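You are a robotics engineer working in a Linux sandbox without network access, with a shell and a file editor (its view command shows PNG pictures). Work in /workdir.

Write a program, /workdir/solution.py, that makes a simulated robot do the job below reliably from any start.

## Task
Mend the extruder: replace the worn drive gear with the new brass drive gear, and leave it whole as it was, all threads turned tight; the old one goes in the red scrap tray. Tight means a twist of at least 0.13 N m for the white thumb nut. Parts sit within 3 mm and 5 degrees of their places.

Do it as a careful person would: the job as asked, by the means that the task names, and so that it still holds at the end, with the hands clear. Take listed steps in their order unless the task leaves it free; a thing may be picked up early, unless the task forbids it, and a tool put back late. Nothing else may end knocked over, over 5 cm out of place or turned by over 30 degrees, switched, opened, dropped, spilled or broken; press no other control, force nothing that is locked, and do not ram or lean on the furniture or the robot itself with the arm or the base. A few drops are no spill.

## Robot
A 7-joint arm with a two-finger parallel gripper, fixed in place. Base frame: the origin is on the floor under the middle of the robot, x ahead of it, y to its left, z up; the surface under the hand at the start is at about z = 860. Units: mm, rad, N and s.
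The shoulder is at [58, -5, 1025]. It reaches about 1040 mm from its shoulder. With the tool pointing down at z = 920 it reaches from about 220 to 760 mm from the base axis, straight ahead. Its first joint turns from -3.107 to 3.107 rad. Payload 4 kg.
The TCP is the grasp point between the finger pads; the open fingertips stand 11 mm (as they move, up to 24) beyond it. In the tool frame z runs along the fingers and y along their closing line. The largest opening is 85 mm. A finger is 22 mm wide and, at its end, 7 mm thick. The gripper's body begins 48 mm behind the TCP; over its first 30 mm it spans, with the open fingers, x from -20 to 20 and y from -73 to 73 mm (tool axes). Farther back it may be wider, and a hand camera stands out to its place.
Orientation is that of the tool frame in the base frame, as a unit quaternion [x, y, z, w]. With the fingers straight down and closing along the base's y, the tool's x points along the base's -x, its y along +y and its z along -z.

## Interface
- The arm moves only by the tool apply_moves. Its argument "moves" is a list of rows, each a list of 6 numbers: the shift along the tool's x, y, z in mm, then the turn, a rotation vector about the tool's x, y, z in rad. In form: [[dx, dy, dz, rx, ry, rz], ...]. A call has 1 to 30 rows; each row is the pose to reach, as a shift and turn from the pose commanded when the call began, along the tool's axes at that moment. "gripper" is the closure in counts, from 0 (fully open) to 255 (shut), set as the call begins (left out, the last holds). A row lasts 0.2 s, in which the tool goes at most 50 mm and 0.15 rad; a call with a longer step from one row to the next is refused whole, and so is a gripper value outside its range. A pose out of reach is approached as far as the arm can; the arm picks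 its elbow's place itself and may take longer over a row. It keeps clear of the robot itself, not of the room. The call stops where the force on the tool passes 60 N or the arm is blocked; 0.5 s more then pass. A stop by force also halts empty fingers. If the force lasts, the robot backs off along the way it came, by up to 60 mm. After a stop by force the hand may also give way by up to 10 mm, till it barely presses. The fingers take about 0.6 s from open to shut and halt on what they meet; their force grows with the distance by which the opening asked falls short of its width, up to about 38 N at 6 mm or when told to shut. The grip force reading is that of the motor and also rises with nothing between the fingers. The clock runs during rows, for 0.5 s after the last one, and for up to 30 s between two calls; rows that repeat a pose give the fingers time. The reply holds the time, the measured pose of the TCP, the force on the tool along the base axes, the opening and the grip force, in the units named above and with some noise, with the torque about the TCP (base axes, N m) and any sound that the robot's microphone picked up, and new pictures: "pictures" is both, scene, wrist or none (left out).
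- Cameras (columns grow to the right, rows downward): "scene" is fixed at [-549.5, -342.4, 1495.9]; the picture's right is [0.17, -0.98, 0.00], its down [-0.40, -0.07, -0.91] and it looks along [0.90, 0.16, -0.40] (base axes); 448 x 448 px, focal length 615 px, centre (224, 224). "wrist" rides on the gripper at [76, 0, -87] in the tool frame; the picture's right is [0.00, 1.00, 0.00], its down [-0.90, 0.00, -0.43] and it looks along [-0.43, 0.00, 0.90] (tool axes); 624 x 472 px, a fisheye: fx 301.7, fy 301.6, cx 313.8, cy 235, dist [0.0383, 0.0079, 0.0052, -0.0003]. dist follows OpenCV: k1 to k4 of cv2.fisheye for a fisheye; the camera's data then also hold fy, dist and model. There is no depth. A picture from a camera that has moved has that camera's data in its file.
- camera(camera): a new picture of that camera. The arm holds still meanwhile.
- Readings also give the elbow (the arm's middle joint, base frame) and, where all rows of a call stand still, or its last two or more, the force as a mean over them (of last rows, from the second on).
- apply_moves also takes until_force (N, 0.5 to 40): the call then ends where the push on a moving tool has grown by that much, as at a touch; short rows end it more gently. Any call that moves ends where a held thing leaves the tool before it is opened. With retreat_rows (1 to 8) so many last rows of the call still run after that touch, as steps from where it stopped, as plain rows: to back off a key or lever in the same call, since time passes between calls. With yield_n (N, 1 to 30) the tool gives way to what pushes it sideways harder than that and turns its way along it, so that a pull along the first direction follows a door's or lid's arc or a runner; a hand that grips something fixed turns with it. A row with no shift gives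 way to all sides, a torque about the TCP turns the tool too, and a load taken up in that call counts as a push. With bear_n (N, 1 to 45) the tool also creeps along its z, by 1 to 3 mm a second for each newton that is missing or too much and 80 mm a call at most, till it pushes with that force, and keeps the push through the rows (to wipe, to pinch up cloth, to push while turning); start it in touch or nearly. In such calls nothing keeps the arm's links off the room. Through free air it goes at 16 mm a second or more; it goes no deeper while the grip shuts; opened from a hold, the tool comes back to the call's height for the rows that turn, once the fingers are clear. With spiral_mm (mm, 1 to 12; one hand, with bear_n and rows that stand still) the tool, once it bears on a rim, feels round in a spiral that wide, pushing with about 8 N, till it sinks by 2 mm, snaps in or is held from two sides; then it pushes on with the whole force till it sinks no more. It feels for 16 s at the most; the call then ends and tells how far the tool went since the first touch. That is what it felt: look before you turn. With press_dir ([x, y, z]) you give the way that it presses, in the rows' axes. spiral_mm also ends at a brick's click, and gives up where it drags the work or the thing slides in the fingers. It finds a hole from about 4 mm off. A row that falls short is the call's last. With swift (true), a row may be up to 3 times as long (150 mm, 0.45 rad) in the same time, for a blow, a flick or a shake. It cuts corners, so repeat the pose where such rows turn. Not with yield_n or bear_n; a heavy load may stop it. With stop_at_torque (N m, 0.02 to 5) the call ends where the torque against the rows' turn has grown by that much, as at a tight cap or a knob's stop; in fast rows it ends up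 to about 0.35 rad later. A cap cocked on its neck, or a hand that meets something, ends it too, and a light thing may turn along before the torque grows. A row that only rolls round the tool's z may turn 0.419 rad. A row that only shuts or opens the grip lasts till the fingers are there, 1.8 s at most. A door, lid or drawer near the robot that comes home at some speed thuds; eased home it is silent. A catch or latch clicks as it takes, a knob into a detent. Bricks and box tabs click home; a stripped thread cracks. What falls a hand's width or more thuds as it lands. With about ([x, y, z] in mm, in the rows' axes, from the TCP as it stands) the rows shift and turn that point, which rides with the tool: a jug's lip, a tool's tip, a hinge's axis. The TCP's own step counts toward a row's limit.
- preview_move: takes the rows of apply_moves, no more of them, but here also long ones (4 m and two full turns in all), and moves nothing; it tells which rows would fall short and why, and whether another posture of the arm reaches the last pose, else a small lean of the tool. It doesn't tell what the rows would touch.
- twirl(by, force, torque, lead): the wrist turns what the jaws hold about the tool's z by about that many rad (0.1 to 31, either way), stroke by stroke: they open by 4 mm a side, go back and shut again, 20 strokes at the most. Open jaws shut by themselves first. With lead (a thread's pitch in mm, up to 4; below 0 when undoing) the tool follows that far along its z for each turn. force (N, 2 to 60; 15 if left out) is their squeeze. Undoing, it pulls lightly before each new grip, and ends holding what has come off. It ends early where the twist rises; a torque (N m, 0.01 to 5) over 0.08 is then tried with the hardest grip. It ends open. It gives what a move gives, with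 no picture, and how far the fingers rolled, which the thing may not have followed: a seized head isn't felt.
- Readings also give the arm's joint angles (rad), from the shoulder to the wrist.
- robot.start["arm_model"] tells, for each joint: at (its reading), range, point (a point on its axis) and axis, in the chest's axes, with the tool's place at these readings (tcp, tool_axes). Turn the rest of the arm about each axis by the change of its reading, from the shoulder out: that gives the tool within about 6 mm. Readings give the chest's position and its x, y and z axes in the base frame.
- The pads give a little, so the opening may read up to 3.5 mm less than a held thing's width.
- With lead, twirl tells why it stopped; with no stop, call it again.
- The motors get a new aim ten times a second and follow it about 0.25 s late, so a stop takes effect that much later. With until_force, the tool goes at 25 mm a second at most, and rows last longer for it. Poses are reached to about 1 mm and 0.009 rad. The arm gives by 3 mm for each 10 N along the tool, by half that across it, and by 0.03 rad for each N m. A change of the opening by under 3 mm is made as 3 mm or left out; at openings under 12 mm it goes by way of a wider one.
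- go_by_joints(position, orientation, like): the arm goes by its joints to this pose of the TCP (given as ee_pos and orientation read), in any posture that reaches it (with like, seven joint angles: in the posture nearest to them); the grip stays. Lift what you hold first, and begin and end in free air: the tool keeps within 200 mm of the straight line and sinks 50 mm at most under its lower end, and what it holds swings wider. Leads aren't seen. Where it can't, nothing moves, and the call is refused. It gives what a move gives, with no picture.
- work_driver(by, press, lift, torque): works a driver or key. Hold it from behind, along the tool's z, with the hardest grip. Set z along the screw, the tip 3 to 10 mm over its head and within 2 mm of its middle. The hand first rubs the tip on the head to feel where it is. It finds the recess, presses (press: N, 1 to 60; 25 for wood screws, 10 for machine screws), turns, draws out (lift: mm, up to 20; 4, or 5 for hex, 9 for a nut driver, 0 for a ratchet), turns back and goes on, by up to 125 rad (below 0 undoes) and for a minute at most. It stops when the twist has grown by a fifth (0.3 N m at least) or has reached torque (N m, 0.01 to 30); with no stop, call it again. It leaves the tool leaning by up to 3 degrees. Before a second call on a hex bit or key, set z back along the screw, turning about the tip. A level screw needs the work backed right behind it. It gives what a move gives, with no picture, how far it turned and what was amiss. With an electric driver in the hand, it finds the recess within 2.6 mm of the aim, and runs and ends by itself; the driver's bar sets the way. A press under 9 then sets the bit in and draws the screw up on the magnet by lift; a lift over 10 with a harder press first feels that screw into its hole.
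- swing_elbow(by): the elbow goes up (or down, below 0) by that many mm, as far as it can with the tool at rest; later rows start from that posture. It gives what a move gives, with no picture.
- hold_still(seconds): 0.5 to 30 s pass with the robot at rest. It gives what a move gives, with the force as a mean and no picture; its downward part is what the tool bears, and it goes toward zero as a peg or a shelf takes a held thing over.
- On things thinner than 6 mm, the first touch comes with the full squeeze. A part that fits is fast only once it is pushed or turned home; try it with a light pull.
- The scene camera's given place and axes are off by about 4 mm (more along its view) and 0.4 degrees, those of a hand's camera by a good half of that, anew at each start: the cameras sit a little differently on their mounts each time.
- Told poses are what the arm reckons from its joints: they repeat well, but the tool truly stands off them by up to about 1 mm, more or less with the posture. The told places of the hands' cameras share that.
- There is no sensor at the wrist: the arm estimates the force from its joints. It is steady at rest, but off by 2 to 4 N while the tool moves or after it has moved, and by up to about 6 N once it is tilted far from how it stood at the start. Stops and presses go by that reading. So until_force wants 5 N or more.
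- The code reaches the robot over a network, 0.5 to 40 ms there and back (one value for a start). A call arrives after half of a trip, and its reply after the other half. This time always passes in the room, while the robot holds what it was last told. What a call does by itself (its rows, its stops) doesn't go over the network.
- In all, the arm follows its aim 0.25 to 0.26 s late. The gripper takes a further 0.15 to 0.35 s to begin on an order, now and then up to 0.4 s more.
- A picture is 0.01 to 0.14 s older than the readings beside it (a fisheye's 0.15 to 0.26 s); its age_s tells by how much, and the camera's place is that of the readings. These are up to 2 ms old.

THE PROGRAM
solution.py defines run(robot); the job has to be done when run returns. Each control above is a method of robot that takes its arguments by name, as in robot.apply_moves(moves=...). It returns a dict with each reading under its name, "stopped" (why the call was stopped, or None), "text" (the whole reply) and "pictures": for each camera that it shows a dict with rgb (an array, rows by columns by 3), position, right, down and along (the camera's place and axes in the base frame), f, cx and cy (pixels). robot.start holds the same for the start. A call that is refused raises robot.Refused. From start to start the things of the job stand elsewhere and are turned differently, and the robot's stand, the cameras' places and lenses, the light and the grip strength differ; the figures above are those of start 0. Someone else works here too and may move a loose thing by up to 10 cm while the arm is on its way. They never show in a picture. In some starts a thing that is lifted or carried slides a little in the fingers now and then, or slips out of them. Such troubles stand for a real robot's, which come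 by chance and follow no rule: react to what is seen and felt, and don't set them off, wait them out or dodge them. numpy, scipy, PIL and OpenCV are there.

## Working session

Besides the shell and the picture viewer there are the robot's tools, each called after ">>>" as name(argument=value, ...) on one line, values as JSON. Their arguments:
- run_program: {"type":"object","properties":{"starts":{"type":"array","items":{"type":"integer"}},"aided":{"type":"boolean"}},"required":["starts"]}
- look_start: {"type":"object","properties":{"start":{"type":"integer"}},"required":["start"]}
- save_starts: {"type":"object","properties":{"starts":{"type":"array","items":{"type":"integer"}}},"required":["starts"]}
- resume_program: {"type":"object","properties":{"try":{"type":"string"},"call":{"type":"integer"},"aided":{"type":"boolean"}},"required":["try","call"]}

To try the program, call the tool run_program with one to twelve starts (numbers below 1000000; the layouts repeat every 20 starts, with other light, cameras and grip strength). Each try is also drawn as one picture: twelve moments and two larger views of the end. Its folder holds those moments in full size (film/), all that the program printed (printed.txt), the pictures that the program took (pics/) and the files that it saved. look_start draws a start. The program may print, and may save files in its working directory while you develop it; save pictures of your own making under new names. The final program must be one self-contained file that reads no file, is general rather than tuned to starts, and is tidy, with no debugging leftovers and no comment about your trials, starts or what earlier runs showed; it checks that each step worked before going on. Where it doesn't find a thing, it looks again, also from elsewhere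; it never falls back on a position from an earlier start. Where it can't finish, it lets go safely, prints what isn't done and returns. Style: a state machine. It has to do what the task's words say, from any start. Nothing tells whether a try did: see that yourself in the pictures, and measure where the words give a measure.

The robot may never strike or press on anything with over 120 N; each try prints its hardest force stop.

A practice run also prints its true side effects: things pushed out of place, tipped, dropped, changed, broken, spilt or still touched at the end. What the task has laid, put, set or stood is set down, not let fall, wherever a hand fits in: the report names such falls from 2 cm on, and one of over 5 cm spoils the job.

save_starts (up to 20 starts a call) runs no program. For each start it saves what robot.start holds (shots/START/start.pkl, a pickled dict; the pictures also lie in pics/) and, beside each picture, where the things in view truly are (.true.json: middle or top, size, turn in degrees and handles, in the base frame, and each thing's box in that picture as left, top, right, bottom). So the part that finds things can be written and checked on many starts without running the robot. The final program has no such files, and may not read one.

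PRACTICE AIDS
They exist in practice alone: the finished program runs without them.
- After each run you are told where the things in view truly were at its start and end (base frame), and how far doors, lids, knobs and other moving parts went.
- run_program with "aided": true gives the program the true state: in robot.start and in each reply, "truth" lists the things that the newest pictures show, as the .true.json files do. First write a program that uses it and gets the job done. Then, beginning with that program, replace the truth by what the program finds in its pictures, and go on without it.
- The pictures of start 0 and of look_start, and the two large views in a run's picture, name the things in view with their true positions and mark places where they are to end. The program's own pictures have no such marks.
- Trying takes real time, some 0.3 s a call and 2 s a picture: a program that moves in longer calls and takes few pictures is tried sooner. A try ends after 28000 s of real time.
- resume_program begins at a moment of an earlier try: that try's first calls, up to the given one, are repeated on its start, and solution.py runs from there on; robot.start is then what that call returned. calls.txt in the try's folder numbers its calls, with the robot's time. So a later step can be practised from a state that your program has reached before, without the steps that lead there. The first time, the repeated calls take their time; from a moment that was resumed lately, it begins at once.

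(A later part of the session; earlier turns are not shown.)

```bash
cd /workdir && cat src/e_2job.py
```

```text
# ---------------------------------------------------------------- the job

State = Enum("State", "SURVEY CALIBRATE CHOOSE UNSCREW LIFT_OFF PARK SCRAP SEARCH PICK_UP PUT_ON "
                      "SCREW_DOWN TIGHTEN RECOVER INSPECT GIVE_UP END")

CRUISE = NUT_TOP + 40
PITCH = 1.0
TIGHT = 0.13
TWIST_AIM = 0.2
TRIES = 6


class Job:
    """The state machine: each state is the method of its name, and returns the next state."""

    def __init__(self, robot):
        self.robot, self.arm, self.scene = robot, Arm(robot), Scene()
        self.surveys = []
        self.calibrated = self.inspected = False
        self.part = None
        self.grasp = None
        self.visits = Counter()

    def run(self):
        state = State.SURVEY
        while state is not State.END:
            state = self.step(state)
        self.report()

    def step(self, state):
        self.visits[state, self.part] += 1
        if self.visits[state, self.part] > (4 * TRIES if state in (State.CHOOSE, State.RECOVER) else TRIES):
            state = State.GIVE_UP
        try:
            return getattr(self, state.name.lower())()
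        except (Trouble, self.robot.Refused) as trouble:
            print(f"{state.name}, {self.part.name if self.part else 'kit'}: {trouble}")
            if isinstance(trouble, Dropped):
                self.part.lose(self.arm.pose)
            return State.END if state is State.GIVE_UP else State.RECOVER

    def tries(self, state):
        return self.visits[state, self.part]

    # ---- moving and looking

    def fly(self, pose, z=CRUISE, opening=None):
        """Over everything to a height above a pose, or as near to that as the arm reaches."""
        arm = self.arm
        goal = within_reach(at_height(pose, max(z, CRUISE)))
        if apart(arm.place, pose) > 8 or abs(wrap(arm.yaw - pose[3])) > 0.1:
            arm.rise_to(CRUISE)
            arm.go(goal, pose[3], **({} if opening is None else {"gripper": counts(opening)}))
        elif opening is not None and abs(arm.opening - opening) > 3:
            arm.open(opening)
        if abs(arm.place[2] - z) > 2:
            arm.go(within_reach(at_height(pose, z)), pose[3])

    def carry(self, pose):
        """Take the held part to above a pose of the hand, low wherever nothing is in the way."""
        arm, part = self.arm, self.part
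        points = np.vstack([hand_underside(part.opening), load_underside(part)])
        low = TRAY_RIM + 14 + part.kind.height + part.depth
        high = NUT_TOP + 13 + part.kind.height + part.depth
        start, first, roll = arm.place, arm.yaw, arm.roll_to(pose[3], pose[:3])
        count = int(max(apart(start, pose) / 8, abs(roll) / 0.08)) + 1
        path = np.linspace(np.r_[start, first], np.r_[pose[:3], first + roll], count + 1)
        needed = np.array([self.scene.lowest(p[:3], p[3], points, 14, part) + 12 for p in path])
        blocked = np.flatnonzero(needed > low)
        legs = [(count, low)]
        if len(blocked):
            legs = [(blocked[0] - 1, low), (min(blocked[-1] + 1, count), max(high, needed.max())), (count, low)]
        reached = -1
        for end, z in legs:
            if end > max(reached, 0) or (end == count > reached):
                if z > arm.place[2]:
                    arm.rise_to(z)
                elif z < arm.place[2] - 10:
                    arm.go(at_height(arm.place, z))
                arm.go(at_height(path[end], z), path[end][3])
                reached = end

    def held_pose(self):
        return np.r_[outward(self.arm.pose, self.grasp[:3]), self.arm.yaw + self.grasp[3]]

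    def look_past_load(self):
        view = self.arm.look()
        if self.arm.held_width:
            view.mask(self.part.kind.solid(self.held_pose()))
        return view

    def regauge(self):
        """See how far the held part has slid down in the fingers; gives the view, with the part left out."""
        view, kind = self.arm.look(), self.part.kind
        starts = [self.held_pose() - [0, 0, slid, 0] for slid in (0, 4, 8)]
        pose, share = best_fit([view], kind.shape, starts, SINKING)
        if share < 0.45:
            raise Unclear("it has shifted in the fingers")
        self.grasp[2] = pose[2] - self.arm.place[2]
        view.mask(kind.solid(pose))
        return view

    def locate_extruder(self):
        """Measure the extruder's pose by its plate, from above; look wider if it isn't there."""
        scene = self.scene
        ahead = 70 if self.arm.held_width else 20
        for z, aside in ((CRUISE, 0), (CRUISE + 60, 0), (CRUISE, 0), (CRUISE + 90, -50), (CRUISE, 0), (CRUISE, 0)):
            self.fly(scene.on_body(ahead, z, aside), z, None if self.arm.held_width else 46)
            view = self.look_past_load()
            pose, share = fit([view], PLATE_SHAPE, scene.body)
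            if share > 0.6:
                moved, scene.body = apart(pose, scene.body), pose
                if z == CRUISE and moved < 10:
                    return view
                continue
            kind, top = (COVER, COVER_TOP) if scene.cover.mounted else (PLATE, PLATE_TOP)
            for guess in kind.guesses([view], scene.on_body(0, top), 200, scene.over_board, count=1):
                scene.body = np.r_[at_height(guess, PLATE_TOP), pose[3] + wrap(guess[3] - pose[3], np.pi)]
        raise Trouble("the extruder isn't to be seen")

    def height_over_seat(self):
        """How far the mounted part stands above its seat, as seen from close by."""
        scene, part = self.scene, self.part
        for z in (NUT_TOP + 34 if part.kind is NUT else NUT_TOP + 24, CRUISE + 10):
            self.fly(scene.seat(part), z, part.opening)
            view = self.arm.look()
            body, share = fit([view], PLATE_SHAPE, scene.body)
            if share > 0.6:
                scene.body = body
            starts = [scene.seat(part) + [0, 0, height, 0] for height in (0, 5, 10)]
            pose = best_fit([view], part.kind.shape, starts, SINKING)[0]
            found = part.kind.best([view], [pose])
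            if found is not None and apart(found, pose) < 2:
                return pose[2] - part.seat_top
        part.lose(scene.seat(part))
        raise Trouble("it isn't at its seat")

    def check_seated(self):
        height = self.height_over_seat()
        if abs(height) > 2.2:
            raise Trouble(f"it stands {height:.1f} mm over its seat")

    def close_on(self, pose, yaw):
        """Come down round the part at a pose and grip it."""
        arm, part = self.arm, self.part
        z = pose[2] + part.depth
        arm.settle(at_height(pose, pose[2] + 28), yaw)
        if arm.feel_to(z) and arm.place[2] > z + 2.5:
            raise Trouble("the fingers met something on the way down")
        arm.grip(part.kind.width)
        self.grasp = np.r_[inward(arm.pose, pose[:3]) * [1, 0, 1], wrap(pose[3] - arm.yaw)]

    def take_nut(self):
        """Grip the nut on its stud, at whatever height it stands."""
        self.locate_extruder()
        height = self.height_over_seat()
        seat = self.scene.seat(self.part) + max(height, 0.0) * np.r_[UP, 0]
        self.fly(seat, self.arm.place[2], self.part.opening)
        self.close_on(seat, seat[3])

    def draw_off(self, z):
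        """Lift the held part off its stud or shaft, without taking the extruder along."""
        if self.arm.feel_to(z, force=8.0) and self.arm.place[2] < z - 4:
            self.arm.open(self.part.opening)
            raise Trouble("it doesn't come off")
        self.part.mounted = self.part.finished = False

    def set_down(self, floor):
        """Lower the held part till it stands on a level face, and let go."""
        arm, part = self.arm, self.part
        top = floor + part.kind.height
        if arm.feel_to(top - self.grasp[2] - 4) and self.held_pose()[2] > top + 5:
            with suppress(Unclear):
                self.regauge()
            if self.held_pose()[2] > top + 7:
                self.scene.clutter = np.vstack([self.scene.clutter, at_height(arm.place, floor)])
                raise Trouble("something is in the way under it")
        part.lose(np.r_[at_height(self.held_pose(), floor + part.kind.height), self.held_pose()[3]])
        arm.open(part.kind.width + 10)
        arm.rise_to(part.last_seen[2] + 45)
        part.pose = self.scene.find_loose(part, [arm.look()], part.last_seen, 10)
        if part.pose is None:
            raise Trouble("it isn't where it was set down")

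    # ---- the states

    def survey(self):
        """Find the board, and on it the extruder."""
        arm, scene = self.arm, self.scene
        arm.mount, views = np.zeros(6), []
        for bearing in np.radians([-22, -45, 5]):
            arm.rise_to(1200)
            arm.swing_to(at_height(SHOULDER + 450 * heading(bearing), 1200), bearing - 2.0)
            views.append(arm.look())
            for guess in MAT.guesses(views, at_height(arm.place, MAT_TOP), 480, count=1):
                away = np.cos(guess[3] + np.pi / 2 - azimuth(guess)) > 0
                scene.board = fit(views, MAT_SHAPE, guess + [0, 0, 0, 0 if away else np.pi])[0]
                self.surveys = views[:]
                for x in (220, 40, -140):
                    arm.go(within_reach(scene.on_board(x, -20, 1110)), scene.board[3])
                    self.surveys.append(arm.look())
                centre = scene.on_board(0, 0, COVER_TOP - COVER.height / 2)
                for cover in COVER.guesses(self.surveys[-2:], centre, 330, scene.over_board, count=1):
                    yaw = scene.board[3] + wrap(cover[3] - scene.board[3], np.pi)
                    scene.body = np.r_[at_height(cover, PLATE_TOP), yaw]
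                    return State.CALIBRATE
        raise Trouble("the kit isn't to be seen")

    def calibrate(self):
        """Learn how the camera sits on the hand, then place the rest of the kit."""
        arm, scene = self.arm, self.scene
        self.fly(scene.on_body(0, 0), CRUISE + 55)
        views = [arm.look()]
        scene.body = fit(views, PLATE_SHAPE, scene.body, first_reach=12)[0]
        middle = azimuth(scene.body) + np.pi
        for yaw in (scene.body[3], middle + 2.3, middle + 0.8, middle - 0.8, middle - 2.3):
            arm.go(at_height(scene.body, CRUISE), yaw)
            views.append(arm.look())
        mount, body, share = solve_mount(self.surveys[-3:] + views, scene.body)
        if share < 0.5 or np.mean(Match(views[1], PLATE_SHAPE, body, 2).agrees(body)) < 0.45:
            raise Trouble("the extruder doesn't look as it should")
        arm.mount, scene.body = mount, body
        for view in self.surveys:
            view.correct(mount)
        board = MAT.guesses(self.surveys, scene.board, 400, count=1)[0]
        board[3] = scene.board[3] + wrap(board[3] - scene.board[3], np.pi)
        scene.board = fit(self.surveys, MAT_SHAPE, board)[0]
        views = self.surveys[-3:]
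        scene.tray = TRAY.find(views, scene.on_board(0, 0, TRAY_RIM), 300, lambda p: scene.over_board(p, 45))
        scene.brass.pose = scene.find_loose(scene.brass, views, scene.board, 300)
        if scene.tray is None or scene.brass.pose is None:
            raise Trouble("the tray or the brass gear isn't to be seen")
        scene.note_clutter(self.surveys)
        self.calibrated = True
        return State.CHOOSE

    def next_part(self):
        """First what has gone astray, then what covers the next part to be dealt with, then that part."""
        scene = self.scene
        for part in scene.parts:
            if not part.mounted and not part.finished and (part.pose is None or part.pose[2] > PLATE_TOP):
                return part
        due = scene.due()
        if due is None or due.kind is NUT:
            return due
        return next((part for part in (*scene.nuts, scene.cover) if part.mounted), due)

    def destination(self):
        """Where the held part goes: it is parked unless all that comes before it is done."""
        if self.part is self.scene.worn:
            return State.SCRAP
        return State.PUT_ON if self.part is self.scene.due() else State.PARK

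    def choose(self):
        self.part = part = self.next_part()
        if part is None:
            return State.INSPECT
        if not part.mounted:
            return State.SEARCH if part.pose is None else State.PICK_UP
        if part.kind is NUT:
            once_more = part is self.scene.due() and self.tries(State.SCREW_DOWN) % 2 == 1
            return State.SCREW_DOWN if once_more else State.UNSCREW
        return State.LIFT_OFF

    def unscrew(self):
        arm, nut = self.arm, self.part
        self.take_nut()
        for _ in range(5):
            if "come off" in arm.twirl(by=-31, force=20 * min(self.tries(State.UNSCREW), 3), lead=-PITCH):
                arm.grip(nut.kind.width)
                self.draw_off(STUD_TOP + 5 + nut.kind.height + nut.depth)
                return self.destination()
        raise Trouble("it doesn't leave its thread")

    def lift_off(self):
        scene, part = self.scene, self.part
        view = self.locate_extruder()
        if part is scene.worn:
            idlers = [tint_at(view, redness, outward(scene.on_body(side * IDLER_X, GEAR_TOP - 5), ring(6.8)[0])).mean()
                      for side in (-1, 1)]
            if abs(idlers[0] - idlers[1]) < 0.1:
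                raise Trouble("it can't be told from the idler")
            scene.worn.seat_x = scene.brass.seat_x = SHAFT_X if idlers[0] > idlers[1] else -SHAFT_X
        seat = scene.seat(part)
        self.fly(seat, CRUISE, part.opening)
        self.close_on(seat, seat[3])
        self.draw_off((STUD_TOP if part is scene.cover else GEAR_TOP + 2) + 4 + part.kind.height + part.depth)
        return self.destination()

    def park(self):
        pose = self.scene.parking_place(self.part)
        self.carry(pose)
        self.set_down(MAT_TOP)
        return State.CHOOSE

    def scrap(self):
        scene = self.scene
        for z in (TRAY_RIM + 60, CRUISE + 60, TRAY_RIM + 60, CRUISE + 100, TRAY_RIM + 60):
            self.carry(scene.tray)
            self.arm.go(within_reach(at_height(scene.tray, z)))
            tray = TRAY.find([self.look_past_load()], scene.tray, 130, lambda p: scene.over_board(p, 45))
            if tray is not None:
                moved, scene.tray = apart(tray, scene.tray), tray
                if moved < 6:
                    self.arm.go(at_height(tray, TRAY_RIM + 30), tray[3])
                    self.set_down(TRAY_FLOOR)
                    self.part.finished = True
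                    return State.CHOOSE
        raise Trouble("the tray isn't to be seen")

    def search(self):
        """Look for a part where it was lost, then all along the board."""
        scene, part = self.scene, self.part
        x, y, _ = inward(scene.board, part.last_seen[:3])
        lookouts = [(x + 25, y, CRUISE, 0), (x - 25, y, CRUISE + 50, np.pi)]
        lookouts += [(x, y, CRUISE + 60, 0) for y in (-50, 40) for x in (-170, -20, 130, 280)]
        for x, y, z, turn in lookouts:
            lookout = scene.on_board(x, np.clip(y, -90, 60), z) + [0, 0, 0, turn]
            self.fly(lookout, z, 70)
            part.pose = scene.find_loose(part, [self.arm.look()], np.r_[lookout[:3], part.last_seen[3]], 160)
            if part.pose is not None:
                return State.CHOOSE
        raise Trouble("it isn't to be seen")

    def pick_up(self):
        arm, scene, part = self.arm, self.scene, self.part
        turns = np.radians([0, -30, 30, -60, 60, -90, 90, -120, 120, -150, 150, 180])
        yaws = scene.board[3] + turns if part.kind.round else [part.pose[3], part.pose[3] + np.pi]
        hand = hand_underside(part.opening)
        for _ in range(5):
            expected, yaw = part.pose, scene.grasp_yaw(part, yaws)
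            low = max(expected[2] + 32, scene.lowest(expected[:3], yaw, hand, 10, part) + 6)
            for ahead, z in ((0, low), (60, CRUISE)):
                self.fly(np.r_[expected[:3] + ahead * heading(yaw), yaw], z, part.opening)
                view = arm.look()
                part.pose = scene.find_loose(part, [view], expected, 30 + 1.5 * ahead)
                if part.pose is not None:
                    break
            else:
                part.lose(expected)
                return State.SEARCH
            if apart(part.pose, expected) < 8:
                break
        if part is scene.brass:
            part.pose[3] = scene.body[3] + wrap(hexagon_yaw(view, part.pose)[0] - scene.body[3], np.pi / 3)
            yaws = part.pose[3] + np.radians([0, -60, 60, -120, 120, 180])
        elif part is scene.cover:
            yaws = [part.pose[3], part.pose[3] + np.pi]
        yaw = scene.grasp_yaw(part, yaws)
        if abs(wrap(yaw - arm.yaw)) > 0.6 or apart(part.pose, arm.place) > 8:
            self.fly(np.r_[part.pose[:3], yaw], CRUISE)
        self.close_on(part.pose, yaw)
        view = arm.look()
        pose = part.kind.best([view], [self.held_pose()])
        if pose is not None:
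            if part is scene.brass:
                pose[3] = arm.yaw + wrap(hexagon_yaw(view, pose)[0] - arm.yaw, np.pi / 3)
            self.grasp = np.r_[inward(arm.pose, pose[:3]), wrap(pose[3] - arm.yaw)]
        if part.kind is NUT:
            self.grasp[3] = 0.0
        part.pose = None
        return self.destination()

    def aim(self):
        """The pose of the hand at which the held part is in its seat."""
        seat = self.scene.seat(self.part)
        yaw = seat[3] - self.grasp[3]
        return np.r_[seat[:3] - turned(self.grasp[:3], yaw), yaw]

    def put_on(self):
        arm, scene, part = self.arm, self.scene, self.part
        entry = (GEAR_TOP + 2 if part is scene.brass else STUD_TOP) + part.kind.height - part.seat_top
        home = entry - 4.7 if part.kind is NUT else 0.0
        self.carry(self.aim())
        for attempt in range(3):
            arm.go(self.aim() + [0, 0, entry + 13, 0], self.aim()[3])
            body, share = fit([self.regauge()], PLATE_SHAPE, scene.body)
            if attempt or share < 0.55 or apart(body, scene.body) > 1.2:
                self.locate_extruder()
                self.fly(self.aim(), self.aim()[2] + entry + 13)
                self.regauge()
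            aim = self.aim()
            arm.settle(aim + [0, 0, entry + 3, 0], aim[3])
            arm.feel_to(aim[2] + home - 3)
            if arm.place[2] > aim[2] + home + 2:
                arm.send([np.zeros(6)] * 2, bear_n=8, spiral_mm=2 + attempt)
            if arm.place[2] > aim[2] + home + 2 and part is scene.brass:
                arm.roll(np.radians([2, 4, 6, 3, 0, -3, -6, -3, 0]), bear_n=8)
            if arm.place[2] < aim[2] + home + 2:
                break
            arm.feel_to(aim[2] + entry + 8, force=8.0)
        else:
            raise Trouble("it doesn't go on")
        part.mounted = True
        if part.kind is NUT:
            return State.SCREW_DOWN
        arm.open(part.opening)
        self.check_seated()
        part.finished = True
        return State.CHOOSE

    def screw_down(self):
        arm, nut = self.arm, self.part
        if not arm.held_width:
            self.take_nut()
        for _ in range(5):
            if "stopped" in arm.twirl(by=31, force=20, torque=TWIST_AIM, lead=PITCH):
                break
        arm.open(nut.opening)
        arm.rise_to(CRUISE)
        self.locate_extruder()
        self.check_seated()
        return State.TIGHTEN

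    def tighten(self):
        """Measure the twist that the nut resists with, turning on in small steps till it is enough."""
        arm, nut = self.arm, self.part
        idle, twists = [], []
        for _ in range(8):
            arm.roll([-0.035])
            idle.append(arm.twist)
        self.close_on(self.scene.seat(nut), arm.yaw)
        for _ in range(10):
            arm.roll([0.035])
            twists.append(arm.twist - np.mean(idle))
            if len(twists) >= 4 and np.mean(twists[-4:]) > TWIST_AIM:
                break
        arm.open(nut.opening)
        arm.rise_to(CRUISE)
        twist = np.convolve(twists, np.full(4, 0.25), "valid").max()
        if twist < TIGHT:
            raise Trouble(f"it resists with only {twist:.2f} N m")
        print(f"{nut.name}: tight at {twist:.2f} N m")
        nut.finished = True
        return State.CHOOSE

    def recover(self):
        """Get the hand free: a held part goes on the mat, and all is looked at anew."""
        if not self.calibrated:
            return State.SURVEY
        if self.arm.held_width:
            return State.PARK
        self.arm.open(max(self.arm.opening, self.part.opening if self.part else 40))
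        self.arm.rise_to(CRUISE)
        for part in self.scene.parts:
            if part.pose is not None and not part.finished:
                part.lose(part.pose)
        return State.CHOOSE

    def inspect(self):
        scene = self.scene
        self.locate_extruder()
        for self.part in (scene.cover, *scene.nuts):
            self.part.finished = False
            self.check_seated()
            self.part.finished = True
        self.fly(scene.on_body(0, 0), CRUISE + 70)
        self.inspected = True
        return State.END

    def give_up(self):
        arm = self.arm
        if arm.held_width:
            try:
                self.park()
            except Trouble:
                if arm.held_width:
                    arm.feel_to(BENCH + self.part.kind.height + self.part.depth)
        arm.open(max(arm.opening, 40))
        arm.rise_to(CRUISE)
        return State.END

    def report(self):
        scene = self.scene
        aims = [(scene.worn, "in the scrap tray"), (scene.brass, "on the shaft"), (scene.cover, "back on")]
        aims += [(nut, "back on and tight") for nut in scene.nuts]
        for part, aim in aims:
            if not part.finished:
                print(f"Not done: the {part.name} isn't {aim}.")
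        print("The extruder is mended." if self.inspected else "Gave up before the job was done.")


def run(robot):
    Job(robot).run()
```

```bash
cd /workdir && cat src/z_dev.py dev.py p11.py ed.py tl.py dbg.py show.py an.py
```

```text
# ======== DEV ONLY
import pickle, time, sys
LOG=open('log.txt','w')
np.set_printoptions(precision=2,suppress=True,linewidth=200)
import builtins
def log(*a): builtins.print(*a,file=LOG,flush=True)
class Proxy:
    def __init__(s,r): s._r=r; s.start=r.start; s.Refused=r.Refused; s.n=0; s.last=r.start; s.truth=r.start.get('truth'); s.mount=lambda:np.zeros(6); s.tag=''
    def tr(s,*names):
        for t in s.truth or []:
            if any(n in t['name'] for n in names): log('   T',t['name'],t.get('centre'),t.get('yaw'),t.get('tilt'),t.get('foot_top_z'))
    def T(s,name): return [np.array([*t['centre'][:2],t['foot_top_z'][1],np.radians(t['yaw'])]) for t in s.truth if t['name']==name]
    def __getattr__(s,name):
        f=getattr(s._r,name)
        def call(**kw):
            try: r=f(**kw)
            except s.Refused as e:
                log('REFUSED',name,e); raise
            s.n+=1
            o={k:v for k,v in kw.items() if k!='moves'}
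            if 'moves' in kw: o['n']=len(kw['moves']); o['end']=[round(x,2) for x in kw['moves'][-1]]
            if name=='camera':
                d=dict(r['pictures'][kw['camera']]); s.truth=r.get('truth')
                d.update(ee_pos=s.last['ee_pos'],orientation=s.last['orientation'],truth=s.truth,grip_width=s.last['grip_width'],mount=s.mount())
                pickle.dump(d,open('%03d.pkl'%s.n,'wb')); log('#%d picture'%s.n); return r
            if 'ee_pos' not in r: log('#%d'%s.n,name,r['text'][:300].replace('\n',' ; ')); return r
            s.last=r
            e=(Rotation.from_quat(r['orientation'])*FINGERS_DOWN.inv()).as_euler('ZYX')
            L=[l for l in r['text'].split('\n') if not l.startswith(('chest','elbow','orientation','joint','t:','ee_pos','force','mean f','ft_t','grip_'))]
            log('#%d'%s.n,name.replace('apply_moves','mv').replace('hold_still','hold'),str(o).replace("'",'').replace(' ','') if name!='hold_still' else '','| t',r['t'],'p',r['ee_pos'],'ypr',np.degrees(e).round(1),'F',r.get('mean force',r['force']),'Tz',r['ft_torque'][2],'w',r['grip_width'],r['grip_force'],'q37',r['joint angles'][2],r['joint angles'][6],' ; '.join(L))
            return r
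        return call
def P(p): return None if p is None else np.r_[p[:3],np.degrees(p[3])].round(1)
_fit=fit
def fit(views,shape,pose,*a,**k):
    p,q=_fit(views,shape,pose,*a,**k)
    if sys._getframe(1).f_code.co_name not in ('<genexpr>',): log('   fit',sys._getframe(1).f_code.co_name,P(pose),'->',P(p),round(q,2))
    return p,q
_bf=best_fit
def best_fit(views,shape,starts,ways):
    p,q=_bf(views,shape,starts,ways)
    if q>0.45 or ways is SINKING: log('   bfit',sys._getframe(1).f_code.co_name,P(starts[0]),'->',P(p),round(q,2))
    return p,q
_print=print
def print(*a):
    log('PRINT',*a)
    _print(*a)
class DevJob(Job):
    def step(s,state):
        log('STATE',state.name,s.part.name if s.part else '','t',s.robot.last['t'],'call',s.robot.n,'grasp',P(s.grasp),'pose',P(s.part.pose) if s.part else '','body',P(s.scene.body))
        d=dict(s.__dict__); d.pop('robot'); a=dict(d.pop('arm').__dict__); a.pop('robot')
        if state is State.CHOOSE and s.surveys: s.surveys=[]; d['surveys']=[]
        if not s.surveys:
            pickle.dump(freeze(s,state),open('state_%03d.pkl'%s.robot.n,'wb'))
        return super().step(state)
    def height_over_seat(s):
        h=super().height_over_seat(); log('   height',s.part.name,h); return h
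def freeze(s,state):
    sc=s.scene
    return dict(state=state.name,mount=s.arm.mount,held=s.arm.held_width,grasp=s.grasp,part=sc.parts.index(s.part) if s.part else None,
      scene={k:getattr(sc,k) for k in('board','body','tray','clutter')},parts=[{k:v for k,v in p.__dict__.items() if k in('seat_x','mounted','pose','finished','last_seen')} for p in sc.parts])
def thaw(s,d):
    s.arm.mount=np.array(d['mount']); s.arm.held_width=d['held']; s.grasp=d['grasp']; s.calibrated=True
    s.scene.__dict__.update(d['scene'])
    for p,x in zip(s.scene.parts,d['parts']): p.__dict__.update(x)
    s.part=None if d['part'] is None else s.scene.parts[d['part']]
    return State[d['state']]
RESUME=None
STOP=None
CAP=1500
def run(robot):
    r=Proxy(robot); j=DevJob(r); r.mount=lambda:j.arm.mount
    state=thaw(j,pickle.loads(RESUME)) if RESUME else State.SURVEY
    while state is not State.END:
        if (STOP and STOP(j,state)) or r.last['t']>CAP or r.n>900: log('CUT'); return
        state=j.step(state)
    j.report()
def run(robot):
    r=Proxy(robot); j=DevJob(r); r.mount=lambda:j.arm.mount
    arm,sc=j.arm,j.scene
    def until(state,stop):
        for _ in range(40):
            if stop(state) or state is State.END or r.last['t']>560: break
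            state=j.step(state)
        return state
    def shots(part,p):
        for ahead,z,yaw in ((70,1002,0),(70,1002,np.pi/2),(20,1002,0)):
            yaw+=sc.board[3]
            j.fly(np.r_[p[:3]+ahead*heading(yaw),yaw],z,60); arm.look()
        r.tr('nut','brass')
    def topple(part,tilt,drop):
        p=sc.tilting_place(part,tilt); log('TILT place',P(p),inward(sc.board,p[:3]))
        j.carry(p)
        arm.go(at_height(p,max(arm.place[2],p[2]+45)),p[3],tilt)
        log(r.last['joint angles'],r.last['elbow'])
        arm.look()
        if drop<5: arm.feel_to(p[2]-3)
        else: arm.feel_to(p[2]+drop)
        arm.open(part.kind.width+12); arm.rise_to(990); arm.go(at_height(p,CRUISE),p[3])
        log('TOPPLED',part.name,np.degrees(tilt),drop)
        shots(part,p); return p
    state=until(State.SURVEY,lambda s:s is State.PARK)
    if state is not State.PARK: return
    k=int(round(sc.body[0]+sc.body[1]))%4
    state=until(state,lambda s:s is State.CHOOSE)
    nut=sc.nuts[0]
    for n in range(3):
        for part in (sc.brass,nut):
            j.visits.clear(); j.part=part
            if part.pose is None: until(State.SEARCH,lambda s:s in(State.CHOOSE,State.RECOVER))
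            if part.pose is None: continue
            state=until(State.PICK_UP,lambda s:s in(State.PARK,State.RECOVER,State.CHOOSE))
            if state is not State.PARK: continue
            if n==2:
                try:
                    p=topple(part,np.radians(65),(0,0,20,45)[k] if part is nut else 0)
                    part.pose=np.r_[at_height(p,890),0]
                except Trouble as e: log('TROUBLE',e); arm.open(40); arm.rise_to(CRUISE)
                continue
            state=j.step(state)
            if state is State.RECOVER:
                log('SLIP?',part.name); arm.open(40); arm.rise_to(CRUISE)
                if part.pose is None and part.last_seen is not None: shots(part,part.last_seen)
def sub(p,a,b):
    s=open(p).read(); assert s.count(a)>=1,(p,a); open(p,'w').write(s.replace(a,b))
def between(p,a,b,new):
    s=open(p).read(); i=s.index(a); j=s.index(b,i); open(p,'w').write(s[:i]+new+s[j:])
H,V,C,A,S,J=['src/'+x for x in('a_head.py','b_vision.py','c_find.py','d_arm.py','e_1scene.py','e_2job.py')]
from lib import *
from dbg import *
import pickle,glob
np.set_printoptions(precision=2,suppress=True,linewidth=200)
def L(f,mount=None):
    x=pickle.load(open(f,'rb')); 
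    v=View(x,x.get('mount',np.zeros(6)) if mount is None else mount,np.array(x['ee_pos']),Rotation.from_quat(x['orientation']),x['grip_width'] if x['grip_width'] is not None else 85.); v.truth=x['truth']; return v
def T(v,name):
    return [np.array([*t['centre'][:2],t['foot_top_z'][1],np.radians(t['yaw'])]) for t in v.truth if t['name']==name]
def pics(d): return sorted(glob.glob(d+'/[0-9][0-9][0-9].pkl'))
def P(p): return np.r_[p[:3],np.degrees(p[3])].round(1)
def over(v,shape,p,half=100,s=2):
    m=Match(v,shape,p,2)
    import copy
    u=copy.copy(v); u.rgb=v.rgb*(0.6+0.4*v.clear[...,None])+40*(1-v.clear[...,None])
    return zoom(u,p[:3],half,s,[(v.project(outward(p,m.points)),(0,0,255)),(m.found[m.weight>.25],(255,255,0))])
import numpy as np,cv2
from PIL import Image
def zoom(v,c,half=36,s=5,pts=(),gain=1):
    u=np.round(v.project(c)).astype(int)
    im=cv2.copyMakeBorder(np.clip(v.rgb*gain,0,255).astype(np.uint8),200,200,200,200,0)[u[1]-half+200:u[1]+half+200,u[0]-half+200:u[0]+half+200]
    im=cv2.resize(im,None,fx=s,fy=s,interpolation=cv2.INTER_CUBIC)
    for P,col in pts:
        for p in np.reshape(P,(-1,2)):
            q=((p-(u-half)+0.5)*s-0.5)
            cv2.circle(im,tuple(int(round(x)) for x in q),1,col,-1)
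    return im
def grid(ims,cols,out='v/a.png'):
    ims=list(ims); ims+= [ims[0]*0]*(-len(ims)%cols)
    Image.fromarray(np.vstack([np.hstack(ims[i:i+cols]) for i in range(0,len(ims),cols)]).astype(np.uint8)).save(out)
import pickle,sys,numpy as np
from PIL import Image, ImageDraw
def ld(p):
    if p.endswith('.pkl'): return pickle.load(open(p,'rb'))['rgb']
    return np.array(Image.open(p).convert('RGB'))
def sheet(items,cols=2,out='v/a.png',box=None,s=1,labels=True):
    ims=[]
    for it in items:
        b=box
        if isinstance(it,tuple): it,b=it
        im=Image.fromarray(ld(it) if isinstance(it,str) else it)
        if b: im=im.crop(b)
        im=im.resize((int(im.width*s),int(im.height*s)),Image.BICUBIC)
        if labels and isinstance(it,str): ImageDraw.Draw(im).text((3,3),it[-34:],fill=(255,255,0))
        ims.append(im)
    w=max(i.width for i in ims);h=max(i.height for i in ims)
    rows=-(-len(ims)//cols)
    S=Image.new('RGB',(w*cols,h*rows))
    for k,i in enumerate(ims): S.paste(i,(k%cols*w,k//cols*h))
    S.save(out)
import re,sys,numpy as np
for d in sys.argv[1:]:
    L=open(d+'/log.txt').read().split('\n'); st=None; out=[]
    for i,l in enumerate(L):
        m=re.match(r'STATE (\w+) (.*?) t ([\d.]+) call (\d+) grasp (None|\[.*?\])',l)
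        if m: st=m[1]; part=m[2]; g=None if m[5]=='None' else float(m[5][1:-1].split()[2]); continue
        if st in('PARK','SCRAP') and re.search(r'gripper:1\d\d',l):
            z=float(re.search(r' p \[(.*?)\]',l)[1].split(',')[2]); h=13 if 'nut' in part else 8 if 'cover' in part else 16
            out.append('%s %.1f'%(part[:3],z+g-h-(869 if st=='PARK' else 873)))
        if st=='PUT_ON' and 'spiral' in l: out.append('%s spiral'%part[:3])
        m=re.match(r'   height (.*) (\S+)',l)
        if m: out.append('h:%s %.1f'%(m[1][:3],float(m[2])))
    print(d[-7:],' | '.join(out))
```

```bash
cd /workdir && grep -n "twirl" -A2 runs/017_start43/log.txt | cut -c1-900 | head -80; ls runs | tail -30
```

```text
61:#45 twirl {by:-31,force:20,lead:-1.0} | t 135.0 p [534.1, -211.5, 981.6] ypr [-5.3 -0.4 -0.4] F [-0.01, -0.59, -0.9] Tz -0.03 w 34.7 0.1 q37 -0.89 3.06 fingers rolled: -14.661 ; strokes: 6
62:#46 twirl {by:-31,force:20,lead:-1.0} | t 202.8 p [533.2, -211.5, 985.9] ypr [-5.   0.   0.5] F [-0.07, 0.88, -0.52] Tz -0.03 w 34.7 0.0 q37 -0.929 3.058 fingers rolled: -12.566 ; strokes: 5
63:#47 twirl {by:-31,force:20,lead:-1.0} | t 261.6 p [533.2, -211.2, 991.1] ypr [-169.6    0.1   -1. ] F [-0.58, 0.76, 3.4] Tz 0.17 w 0.0 26.8 q37 -0.194 0.539 fingers rolled: -7.4 ; strokes: 4 ; stopped: the grip shut on nothing
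64:#48 twirl {by:-31,force:20,lead:-1.0} | t 263.6 p [533.2, -211.3, 991.1] ypr [-169.6    0.1   -1. ] F [-0.81, 0.91, 2.24] Tz 0.16 w 0.0 26.6 q37 -0.194 0.539 fingers rolled: 0.0 ; strokes: 0 ; stopped: the jaws are shut, and hold nothing
65:#49 twirl {by:-31,force:20,lead:-1.0} | t 265.6 p [533.2, -211.3, 991.1] ypr [-169.6    0.1   -1. ] F [-0.78, 0.91, 2.22] Tz 0.18 w 0.0 26.5 q37 -0.194 0.539 fingers rolled: 0.0 ; strokes: 0 ; stopped: the jaws are shut, and hold nothing
66-PRINT UNSCREW, first thumb nut: it doesn't leave its thread
67-STATE RECOVER first thumb nut t 265.6 call 49 grasp [ -0.   -0.  -14.8   0.3] pose None body [ 511.8 -241.3  923.   235. ]
--
93:#65 twirl {by:-31,force:40,lead:-1.0} | t 307.1 p [533.7, -211.5, 989.1] ypr [-4.7  0.1  0.3] F [-0.4, 0.9, -0.3] Tz 0.1 w 22.3 33.1 q37 -0.934 3.063 fingers rolled: -5.236 ; strokes: 3 ; stopped: it has come off its thread and is still held
94-#66 mv {gripper:255,n:1,end:[0.0,0.0,0.0,0.0,0.0,0.0]} | t 307.9 p [533.7, -211.5, 989.0] ypr [-4.7  0.1  0.3] F [-0.43, 0.88, -0.12] Tz 0.09 w 22.3 32.5 q37 -0.934 3.063 
95-#67 mv {until_force:8.0,n:2,end:[0.01,0.02,-3.5,0.0,0.0,0.0]} | t 308.8 p [533.5, -211.4, 992.6] ypr [-4.7  0.1  0.3] F [-0.9, 0.0, 0.1] Tz 0.09 w 22.3 32.6 q37 -0.935 3.065 
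012_start26
012_start27
012_start28
012_start29
012_start31
012_start32
012_start33
013_start0
013_start1
013_start10
013_start4
014_start1
015_start1
015_start4
016_start1
016_start20
016_start23
016_start26
016_start32
016_start35
016_start38
016_start4
017_start26
017_start32
017_start40
017_start41
017_start42
017_start43
017_start47
017_start49
```

```bash
cd /workdir && for d in runs/016_start* runs/017_start*; do echo $d; grep -B1 "twirl" $d/log.txt | grep -E "twirl|gripper:255" | sed -E 's/ypr.*Tz/Tz/; s/q37 \S+ \S+//; s/\{by:/{/; s/force://; s/lead:\S*//' | cut -c1-190 | head -${N:-8}; done 2>&1 | head -150
```

```text
runs/016_start1
#103 mv {gripper:255,n:1,end:[0.0,0.0,0.0,0.0,0.0,0.0]} | t 163.7 p [495.0, -252.2, 976.7] Tz -0.2 w 22.7 37.6  
#104 twirl {-31,20, | t 238.7 p [495.1, -252.4, 978.7] Tz -0.18 w 34.8 0.0  fingers rolled: -15.01 ; strokes: 6
#105 twirl {-31,20, | t 307.2 p [495.2, -252.2, 980.2] Tz -0.18 w 34.8 0.1  fingers rolled: -12.566 ; strokes: 5
#106 twirl {-31,20, | t 373.6 p [496.7, -251.8, 987.6] Tz -0.07 w 22.7 37.4  fingers rolled: -12.566 ; strokes: 5 ; stopped: it has come off its thread and is still held
#128 mv {gripper:255,n:1,end:[0.0,0.0,0.0,0.0,0.0,0.0]} | t 401.5 p [436.7, -294.5, 977.7] Tz -0.28 w 22.7 38.2  
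#129 twirl {-31,20, | t 476.5 p [436.4, -293.7, 978.9] Tz 0.06 w 34.8 0.0  fingers rolled: -15.01 ; strokes: 6
#130 twirl {-31,20, | t 545.7 p [436.3, -293.9, 980.9] Tz 0.01 w 34.8 0.0  fingers rolled: -12.566 ; strokes: 5
#131 twirl {-31,20, | t 610.7 p [436.0, -294.3, 988.6] Tz -0.04 w 22.7 37.5  fingers rolled: -12.392 ; strokes: 5 ; stopped: it has come off its thread and is still held
runs/016_start20
#44 mv {gripper:255,n:1,end:[0.0,0.0,0.0,0.0,0.0,0.0]} | t 64.1 p [633.8, -110.5, 976.9] Tz 0.06 w 22.9 42.8  
#45 twirl {-31,20, | t 134.2 p [634.6, -108.9, 979.5] Tz 0.13 w 34.7 0.1  fingers rolled: -14.312 ; strokes: 6
#46 twirl {-31,20, | t 202.4 p [634.5, -108.8, 981.8] Tz 0.03 w 34.7 0.0  fingers rolled: -12.741 ; strokes: 5
#47 twirl {-31,20, | t 269.4 p [634.8, -108.4, 989.1] Tz -0.07 w 22.9 42.7  fingers rolled: -12.566 ; strokes: 5 ; stopped: it has come off its thread and is still held
#70 mv {gripper:255,n:1,end:[0.0,0.0,0.0,0.0,0.0,0.0]} | t 297.4 p [594.1, -168.8, 976.7] Tz 0.17 w 22.9 42.7  
#71 twirl {-31,20, | t 370.6 p [593.9, -168.6, 979.8] Tz 0.12 w 34.7 0.0  fingers rolled: -14.486 ; strokes: 6
#72 twirl {-31,20, | t 438.4 p [594.2, -169.2, 981.8] Tz 0.08 w 34.7 0.1  fingers rolled: -12.566 ; strokes: 5
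#73 twirl {-31,20, | t 504.1 p [593.4, -169.2, 988.7] Tz 0.0 w 22.9 42.4  fingers rolled: -12.566 ; strokes: 5 ; stopped: it has come off its thread and is still held
runs/016_start23
#134 mv {gripper:255,n:1,end:[0.0,0.0,0.0,0.0,0.0,0.0]} | t 204.1 p [533.5, -212.6, 976.6] Tz 0.12 w 22.9 30.3  
#135 twirl {-31,20, | t 277.2 p [533.3, -212.1, 980.7] Tz 0.04 w 34.7 0.1  fingers rolled: -14.661 ; strokes: 6
#136 twirl {-31,20, | t 344.6 p [533.9, -212.5, 983.6] Tz -0.09 w 34.7 0.1  fingers rolled: -12.566 ; strokes: 5
#137 twirl {-31,20, | t 410.0 p [534.0, -212.1, 991.6] Tz -0.12 w 22.9 31.3  fingers rolled: -12.566 ; strokes: 5 ; stopped: it has come off its thread and is still held
#160 mv {gripper:255,n:1,end:[0.0,0.0,0.0,0.0,0.0,0.0]} | t 437.6 p [493.1, -270.9, 976.6] Tz 0.02 w 22.9 30.1  
#161 twirl {-31,20, | t 510.3 p [492.6, -271.5, 979.4] Tz 0.03 w 34.7 0.0  fingers rolled: -14.486 ; strokes: 6
#162 twirl {-31,20, | t 577.6 p [492.5, -271.5, 982.1] Tz -0.09 w 34.7 0.2  fingers rolled: -12.566 ; strokes: 5
#163 twirl {-31,20, | t 643.9 p [492.6, -271.3, 989.8] Tz -0.05 w 22.9 30.7  fingers rolled: -12.566 ; strokes: 5 ; stopped: it has come off its thread and is still held
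runs/016_start26
#103 mv {gripper:255,n:1,end:[0.0,0.0,0.0,0.0,0.0,0.0]} | t 156.3 p [580.1, -128.3, 976.6] Tz -0.07 w 22.8 40.1  
#104 twirl {-31,20, | t 229.3 p [580.8, -128.3, 979.4] Tz -0.06 w 34.9 0.0  fingers rolled: -14.835 ; strokes: 6
#105 twirl {-31,20, | t 296.6 p [580.6, -128.0, 981.1] Tz -0.08 w 34.9 0.2  fingers rolled: -12.566 ; strokes: 5
#106 twirl {-31,20, | t 363.3 p [580.5, -127.8, 988.4] Tz -0.25 w 22.8 40.0  fingers rolled: -12.566 ; strokes: 5 ; stopped: it has come off its thread and is still held
#128 mv {gripper:255,n:1,end:[0.0,0.0,0.0,0.0,0.0,0.0]} | t 390.7 p [528.6, -178.2, 976.5] Tz 0.0 w 22.8 39.6  
#129 twirl {-31,20, | t 467.0 p [528.9, -177.5, 978.9] Tz -0.06 w 34.9 0.0  fingers rolled: -15.01 ; strokes: 6
#130 twirl {-31,20, | t 534.7 p [528.3, -177.7, 980.0] Tz -0.06 w 34.9 0.0  fingers rolled: -12.566 ; strokes: 5
#131 twirl {-31,20, | t 601.4 p [527.7, -178.0, 986.2] Tz -0.11 w 22.8 39.9  fingers rolled: -12.566 ; strokes: 5 ; stopped: it has come off its thread and is still held
runs/016_start32
#75 mv {gripper:255,n:1,end:[0.0,0.0,0.0,0.0,0.0,0.0]} | t 108.1 p [489.7, -87.4, 975.9] Tz -0.07 w 22.9 26.9  
#76 twirl {-31,20, | t 185.2 p [489.9, -86.7, 978.6] Tz -0.13 w 34.8 0.1  fingers rolled: -15.533 ; strokes: 6
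#77 twirl {-31,20, | t 253.6 p [490.1, -86.7, 981.1] Tz -0.09 w 34.8 0.0  fingers rolled: -12.566 ; strokes: 5
#78 twirl {-31,20, | t 319.9 p [489.4, -87.4, 988.0] Tz -0.11 w 22.9 27.2  fingers rolled: -12.566 ; strokes: 5 ; stopped: it has come off its thread and is still held
#103 mv {gripper:255,n:1,end:[0.0,0.0,0.0,0.0,0.0,0.0]} | t 350.3 p [433.0, -130.2, 976.2] Tz 0.04 w 22.9 27.0  
#104 twirl {-31,20, | t 425.1 p [432.6, -130.0, 979.5] Tz -0.1 w 34.8 0.1  fingers rolled: -15.533 ; strokes: 6
#105 twirl {-31,20, | t 493.7 p [432.6, -129.6, 981.9] Tz -0.04 w 34.8 0.0  fingers rolled: -12.566 ; strokes: 5
#106 twirl {-31,20, | t 560.7 p [431.8, -129.6, 989.8] Tz -0.08 w 22.9 26.8  fingers rolled: -12.566 ; strokes: 5 ; stopped: it has come off its thread and is still held
runs/016_start35
#72 mv {gripper:255,n:1,end:[0.0,0.0,0.0,0.0,0.0,0.0]} | t 110.7 p [589.5, -124.2, 976.4] Tz 0.03 w 22.7 36.5  
#73 twirl {-31,20, | t 184.1 p [589.1, -124.2, 978.9] Tz -0.05 w 34.7 0.1  fingers rolled: -15.01 ; strokes: 6
#74 twirl {-31,20, | t 252.1 p [590.1, -124.4, 980.7] Tz -0.13 w 34.7 0.1  fingers rolled: -12.566 ; strokes: 5
#75 twirl {-31,20, | t 317.9 p [589.4, -124.5, 988.2] Tz -0.18 w 22.7 36.9  fingers rolled: -12.566 ; strokes: 5 ; stopped: it has come off its thread and is still held
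#99 mv {gripper:255,n:1,end:[0.0,0.0,0.0,0.0,0.0,0.0]} | t 346.3 p [532.3, -168.3, 976.3] Tz -0.02 w 22.7 36.6  
#100 twirl {-31,20, | t 419.3 p [532.4, -168.2, 978.7] Tz -0.04 w 34.7 0.1  fingers rolled: -15.01 ; strokes: 6
#101 twirl {-31,20, | t 487.2 p [532.4, -168.2, 981.2] Tz -0.09 w 34.7 0.0  fingers rolled: -12.566 ; strokes: 5
#102 twirl {-31,20, | t 553.7 p [532.0, -168.1, 989.0] Tz -0.18 w 22.7 36.7  fingers rolled: -12.566 ; strokes: 5 ; stopped: it has come off its thread and is still held
runs/016_start38
runs/016_start4
#41 mv {gripper:255,n:1,end:[0.0,0.0,0.0,0.0,0.0,0.0]} | t 60.7 p [672.9, -236.6, 976.6] Tz -0.05 w 22.8 43.8  
#42 twirl {-31,20, | t 131.1 p [673.1, -236.6, 979.5] Tz -0.11 w 34.8 0.1  fingers rolled: -14.312 ; strokes: 6
#43 twirl {-31,20, | t 198.8 p [673.8, -236.7, 982.2] Tz -0.17 w 34.8 0.0  fingers rolled: -12.566 ; strokes: 5
#44 twirl {-31,20, | t 264.4 p [673.8, -235.9, 990.3] Tz -0.17 w 22.8 43.9  fingers rolled: -12.566 ; strokes: 5 ; stopped: it has come off its thread and is still held
#66 mv {gripper:255,n:1,end:[0.0,0.0,0.0,0.0,0.0,0.0]} | t 292.8 p [615.3, -279.5, 976.3] Tz -0.02 w 22.8 44.2  
#67 twirl {-31,20, | t 362.6 p [614.7, -279.7, 978.5] Tz -0.08 w 34.8 0.1  fingers rolled: -14.312 ; strokes: 6
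#68 twirl {-31,20, | t 430.7 p [614.9, -280.2, 980.8] Tz -0.14 w 34.8 0.0  fingers rolled: -12.741 ; strokes: 5
#69 twirl {-31,20, | t 496.4 p [615.0, -279.5, 988.2] Tz -0.13 w 22.8 44.5  fingers rolled: -12.566 ; strokes: 5 ; stopped: it has come off its thread and is still held
runs/017_start26
#44 mv {gripper:255,n:1,end:[0.0,0.0,0.0,0.0,0.0,0.0]} | t 62.8 p [579.6, -128.7, 976.8] Tz -0.08 w 22.8 39.9  
#45 twirl {-31,20, | t 135.8 p [580.2, -127.7, 980.0] Tz -0.1 w 34.9 0.1  fingers rolled: -14.835 ; strokes: 6
#46 twirl {-31,20, | t 203.3 p [581.2, -127.6, 982.3] Tz -0.07 w 34.9 0.1  fingers rolled: -12.566 ; strokes: 5
#47 twirl {-31,20, | t 269.0 p [580.9, -127.5, 990.2] Tz -0.14 w 22.8 40.3  fingers rolled: -12.566 ; strokes: 5 ; stopped: it has come off its thread and is still held
runs/017_start32
#44 mv {gripper:255,n:1,end:[0.0,0.0,0.0,0.0,0.0,0.0]} | t 59.3 p [489.5, -87.2, 977.4] Tz -0.11 w 22.9 26.9  
#45 twirl {-31,20, | t 135.3 p [489.9, -86.4, 980.2] Tz -0.07 w 34.8 0.1  fingers rolled: -15.533 ; strokes: 6
#46 twirl {-31,20, | t 203.7 p [490.3, -86.2, 983.0] Tz -0.02 w 34.8 0.1  fingers rolled: -12.566 ; strokes: 5
#47 twirl {-31,20, | t 270.8 p [489.3, -86.8, 990.4] Tz -0.03 w 22.9 26.5  fingers rolled: -12.566 ; strokes: 5 ; stopped: it has come off its thread and is still held
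runs/017_start40
#42 mv {gripper:255,n:1,end:[0.0,0.0,0.0,0.0,0.0,0.0]} | t 56.1 p [634.6, -108.3, 976.2] Tz 0.06 w 22.9 39.7  
#43 twirl {-31,20, | t 127.0 p [634.6, -108.2, 978.2] Tz -0.13 w 34.8 0.1  fingers rolled: -14.312 ; strokes: 6
#44 twirl {-31,20, | t 196.2 p [634.5, -108.3, 980.4] Tz -0.04 w 34.8 0.1  fingers rolled: -12.741 ; strokes: 5
#45 twirl {-31,20, | t 261.6 p [634.4, -108.3, 988.6] Tz -0.12 w 22.9 40.0  fingers rolled: -12.566 ; strokes: 5 ; stopped: it has come off its thread and is still held
runs/017_start41
#41 mv {gripper:255,n:1,end:[0.0,0.0,0.0,0.0,0.0,0.0]} | t 60.1 p [494.5, -252.1, 976.8] Tz -0.15 w 22.8 33.8  
#42 twirl {-31,20, | t 134.3 p [494.3, -252.5, 979.7] Tz -0.07 w 34.8 0.1  fingers rolled: -15.01 ; strokes: 6
#43 twirl {-31,20, | t 202.7 p [495.2, -252.7, 982.8] Tz -0.1 w 34.8 0.1  fingers rolled: -12.566 ; strokes: 5
#44 twirl {-31,20, | t 268.5 p [494.5, -251.8, 989.9] Tz -0.07 w 22.8 33.5  fingers rolled: -12.566 ; strokes: 5 ; stopped: it has come off its thread and is still held
runs/017_start42
#44 mv {gripper:255,n:1,end:[0.0,0.0,0.0,0.0,0.0,0.0]} | t 65.1 p [591.0, -222.9, 977.4] Tz -0.07 w 22.8 42.8  
#45 twirl {-31,20, | t 138.9 p [590.6, -222.4, 979.5] Tz -0.17 w 34.8 0.0  fingers rolled: -14.486 ; strokes: 6
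#46 twirl {-31,20, | t 207.1 p [590.9, -222.2, 982.4] Tz 0.03 w 34.8 0.1  fingers rolled: -12.741 ; strokes: 5
#47 twirl {-31,20, | t 273.6 p [591.5, -222.6, 989.2] Tz 0.0 w 22.8 42.5  fingers rolled: -12.566 ; strokes: 5 ; stopped: it has come off its thread and is still held
runs/017_start43
#44 mv {gripper:255,n:1,end:[0.0,0.0,0.0,0.0,0.0,0.0]} | t 61.6 p [532.8, -212.1, 976.8] Tz 0.03 w 22.8 32.3  
#45 twirl {-31,20, | t 135.0 p [534.1, -211.5, 981.6] Tz -0.03 w 34.7 0.1  fingers rolled: -14.661 ; strokes: 6
#46 twirl {-31,20, | t 202.8 p [533.2, -211.5, 985.9] Tz -0.03 w 34.7 0.0  fingers rolled: -12.566 ; strokes: 5
#47 twirl {-31,20, | t 261.6 p [533.2, -211.2, 991.1] Tz 0.17 w 0.0 26.8  fingers rolled: -7.4 ; strokes: 4 ; stopped: the grip shut on nothing
#48 twirl {-31,20, | t 263.6 p [533.2, -211.3, 991.1] Tz 0.16 w 0.0 26.6  fingers rolled: 0.0 ; strokes: 0 ; stopped: the jaws are shut, and hold nothing
#49 twirl {-31,20, | t 265.6 p [533.2, -211.3, 991.1] Tz 0.18 w 0.0 26.5  fingers rolled: 0.0 ; strokes: 0 ; stopped: the jaws are shut, and hold nothing
#64 mv {gripper:255,n:1,end:[0.0,0.0,0.0,0.0,0.0,0.0]} | t 282.5 p [533.4, -211.4, 982.4] Tz -0.04 w 22.3 32.9  
#65 twirl {-31,40, | t 307.1 p [533.7, -211.5, 989.1] Tz 0.1 w 22.3 33.1  fingers rolled: -5.236 ; strokes: 3 ; stopped: it has come off its thread and is still held
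runs/017_start47
#42 mv {gripper:255,n:1,end:[0.0,0.0,0.0,0.0,0.0,0.0]} | t 57.4 p [554.4, -284.0, 976.6] Tz 0.02 w 22.9 33.5  
#43 twirl {-31,20, | t 130.3 p [554.3, -283.8, 980.0] Tz -0.19 w 34.8 0.0  fingers rolled: -14.661 ; strokes: 6
#44 twirl {-31,20, | t 198.6 p [554.7, -284.4, 983.4] Tz 0.03 w 34.8 0.1  fingers rolled: -12.741 ; strokes: 5
#45 twirl {-31,20, | t 263.8 p [554.6, -283.7, 991.4] Tz 0.0 w 22.9 33.5  fingers rolled: -12.566 ; strokes: 5 ; stopped: it has come off its thread and is still held
runs/017_start49
#41 mv {gripper:255,n:1,end:[0.0,0.0,0.0,0.0,0.0,0.0]} | t 63.3 p [493.9, -130.5, 976.4] Tz 0.06 w 22.8 34.7  
#42 twirl {-31,20, | t 140.6 p [495.1, -129.8, 980.0] Tz -0.15 w 35.0 0.1  fingers rolled: -15.359 ; strokes: 6
#43 twirl {-31,20, | t 209.0 p [494.9, -129.9, 981.8] Tz -0.03 w 35.0 0.1  fingers rolled: -12.566 ; strokes: 5
#44 twirl {-31,20, | t 276.2 p [495.1, -129.9, 989.2] Tz -0.24 w 22.8 34.4  fingers rolled: -12.566 ; strokes: 5 ; stopped: it has come off its thread and is still held
```

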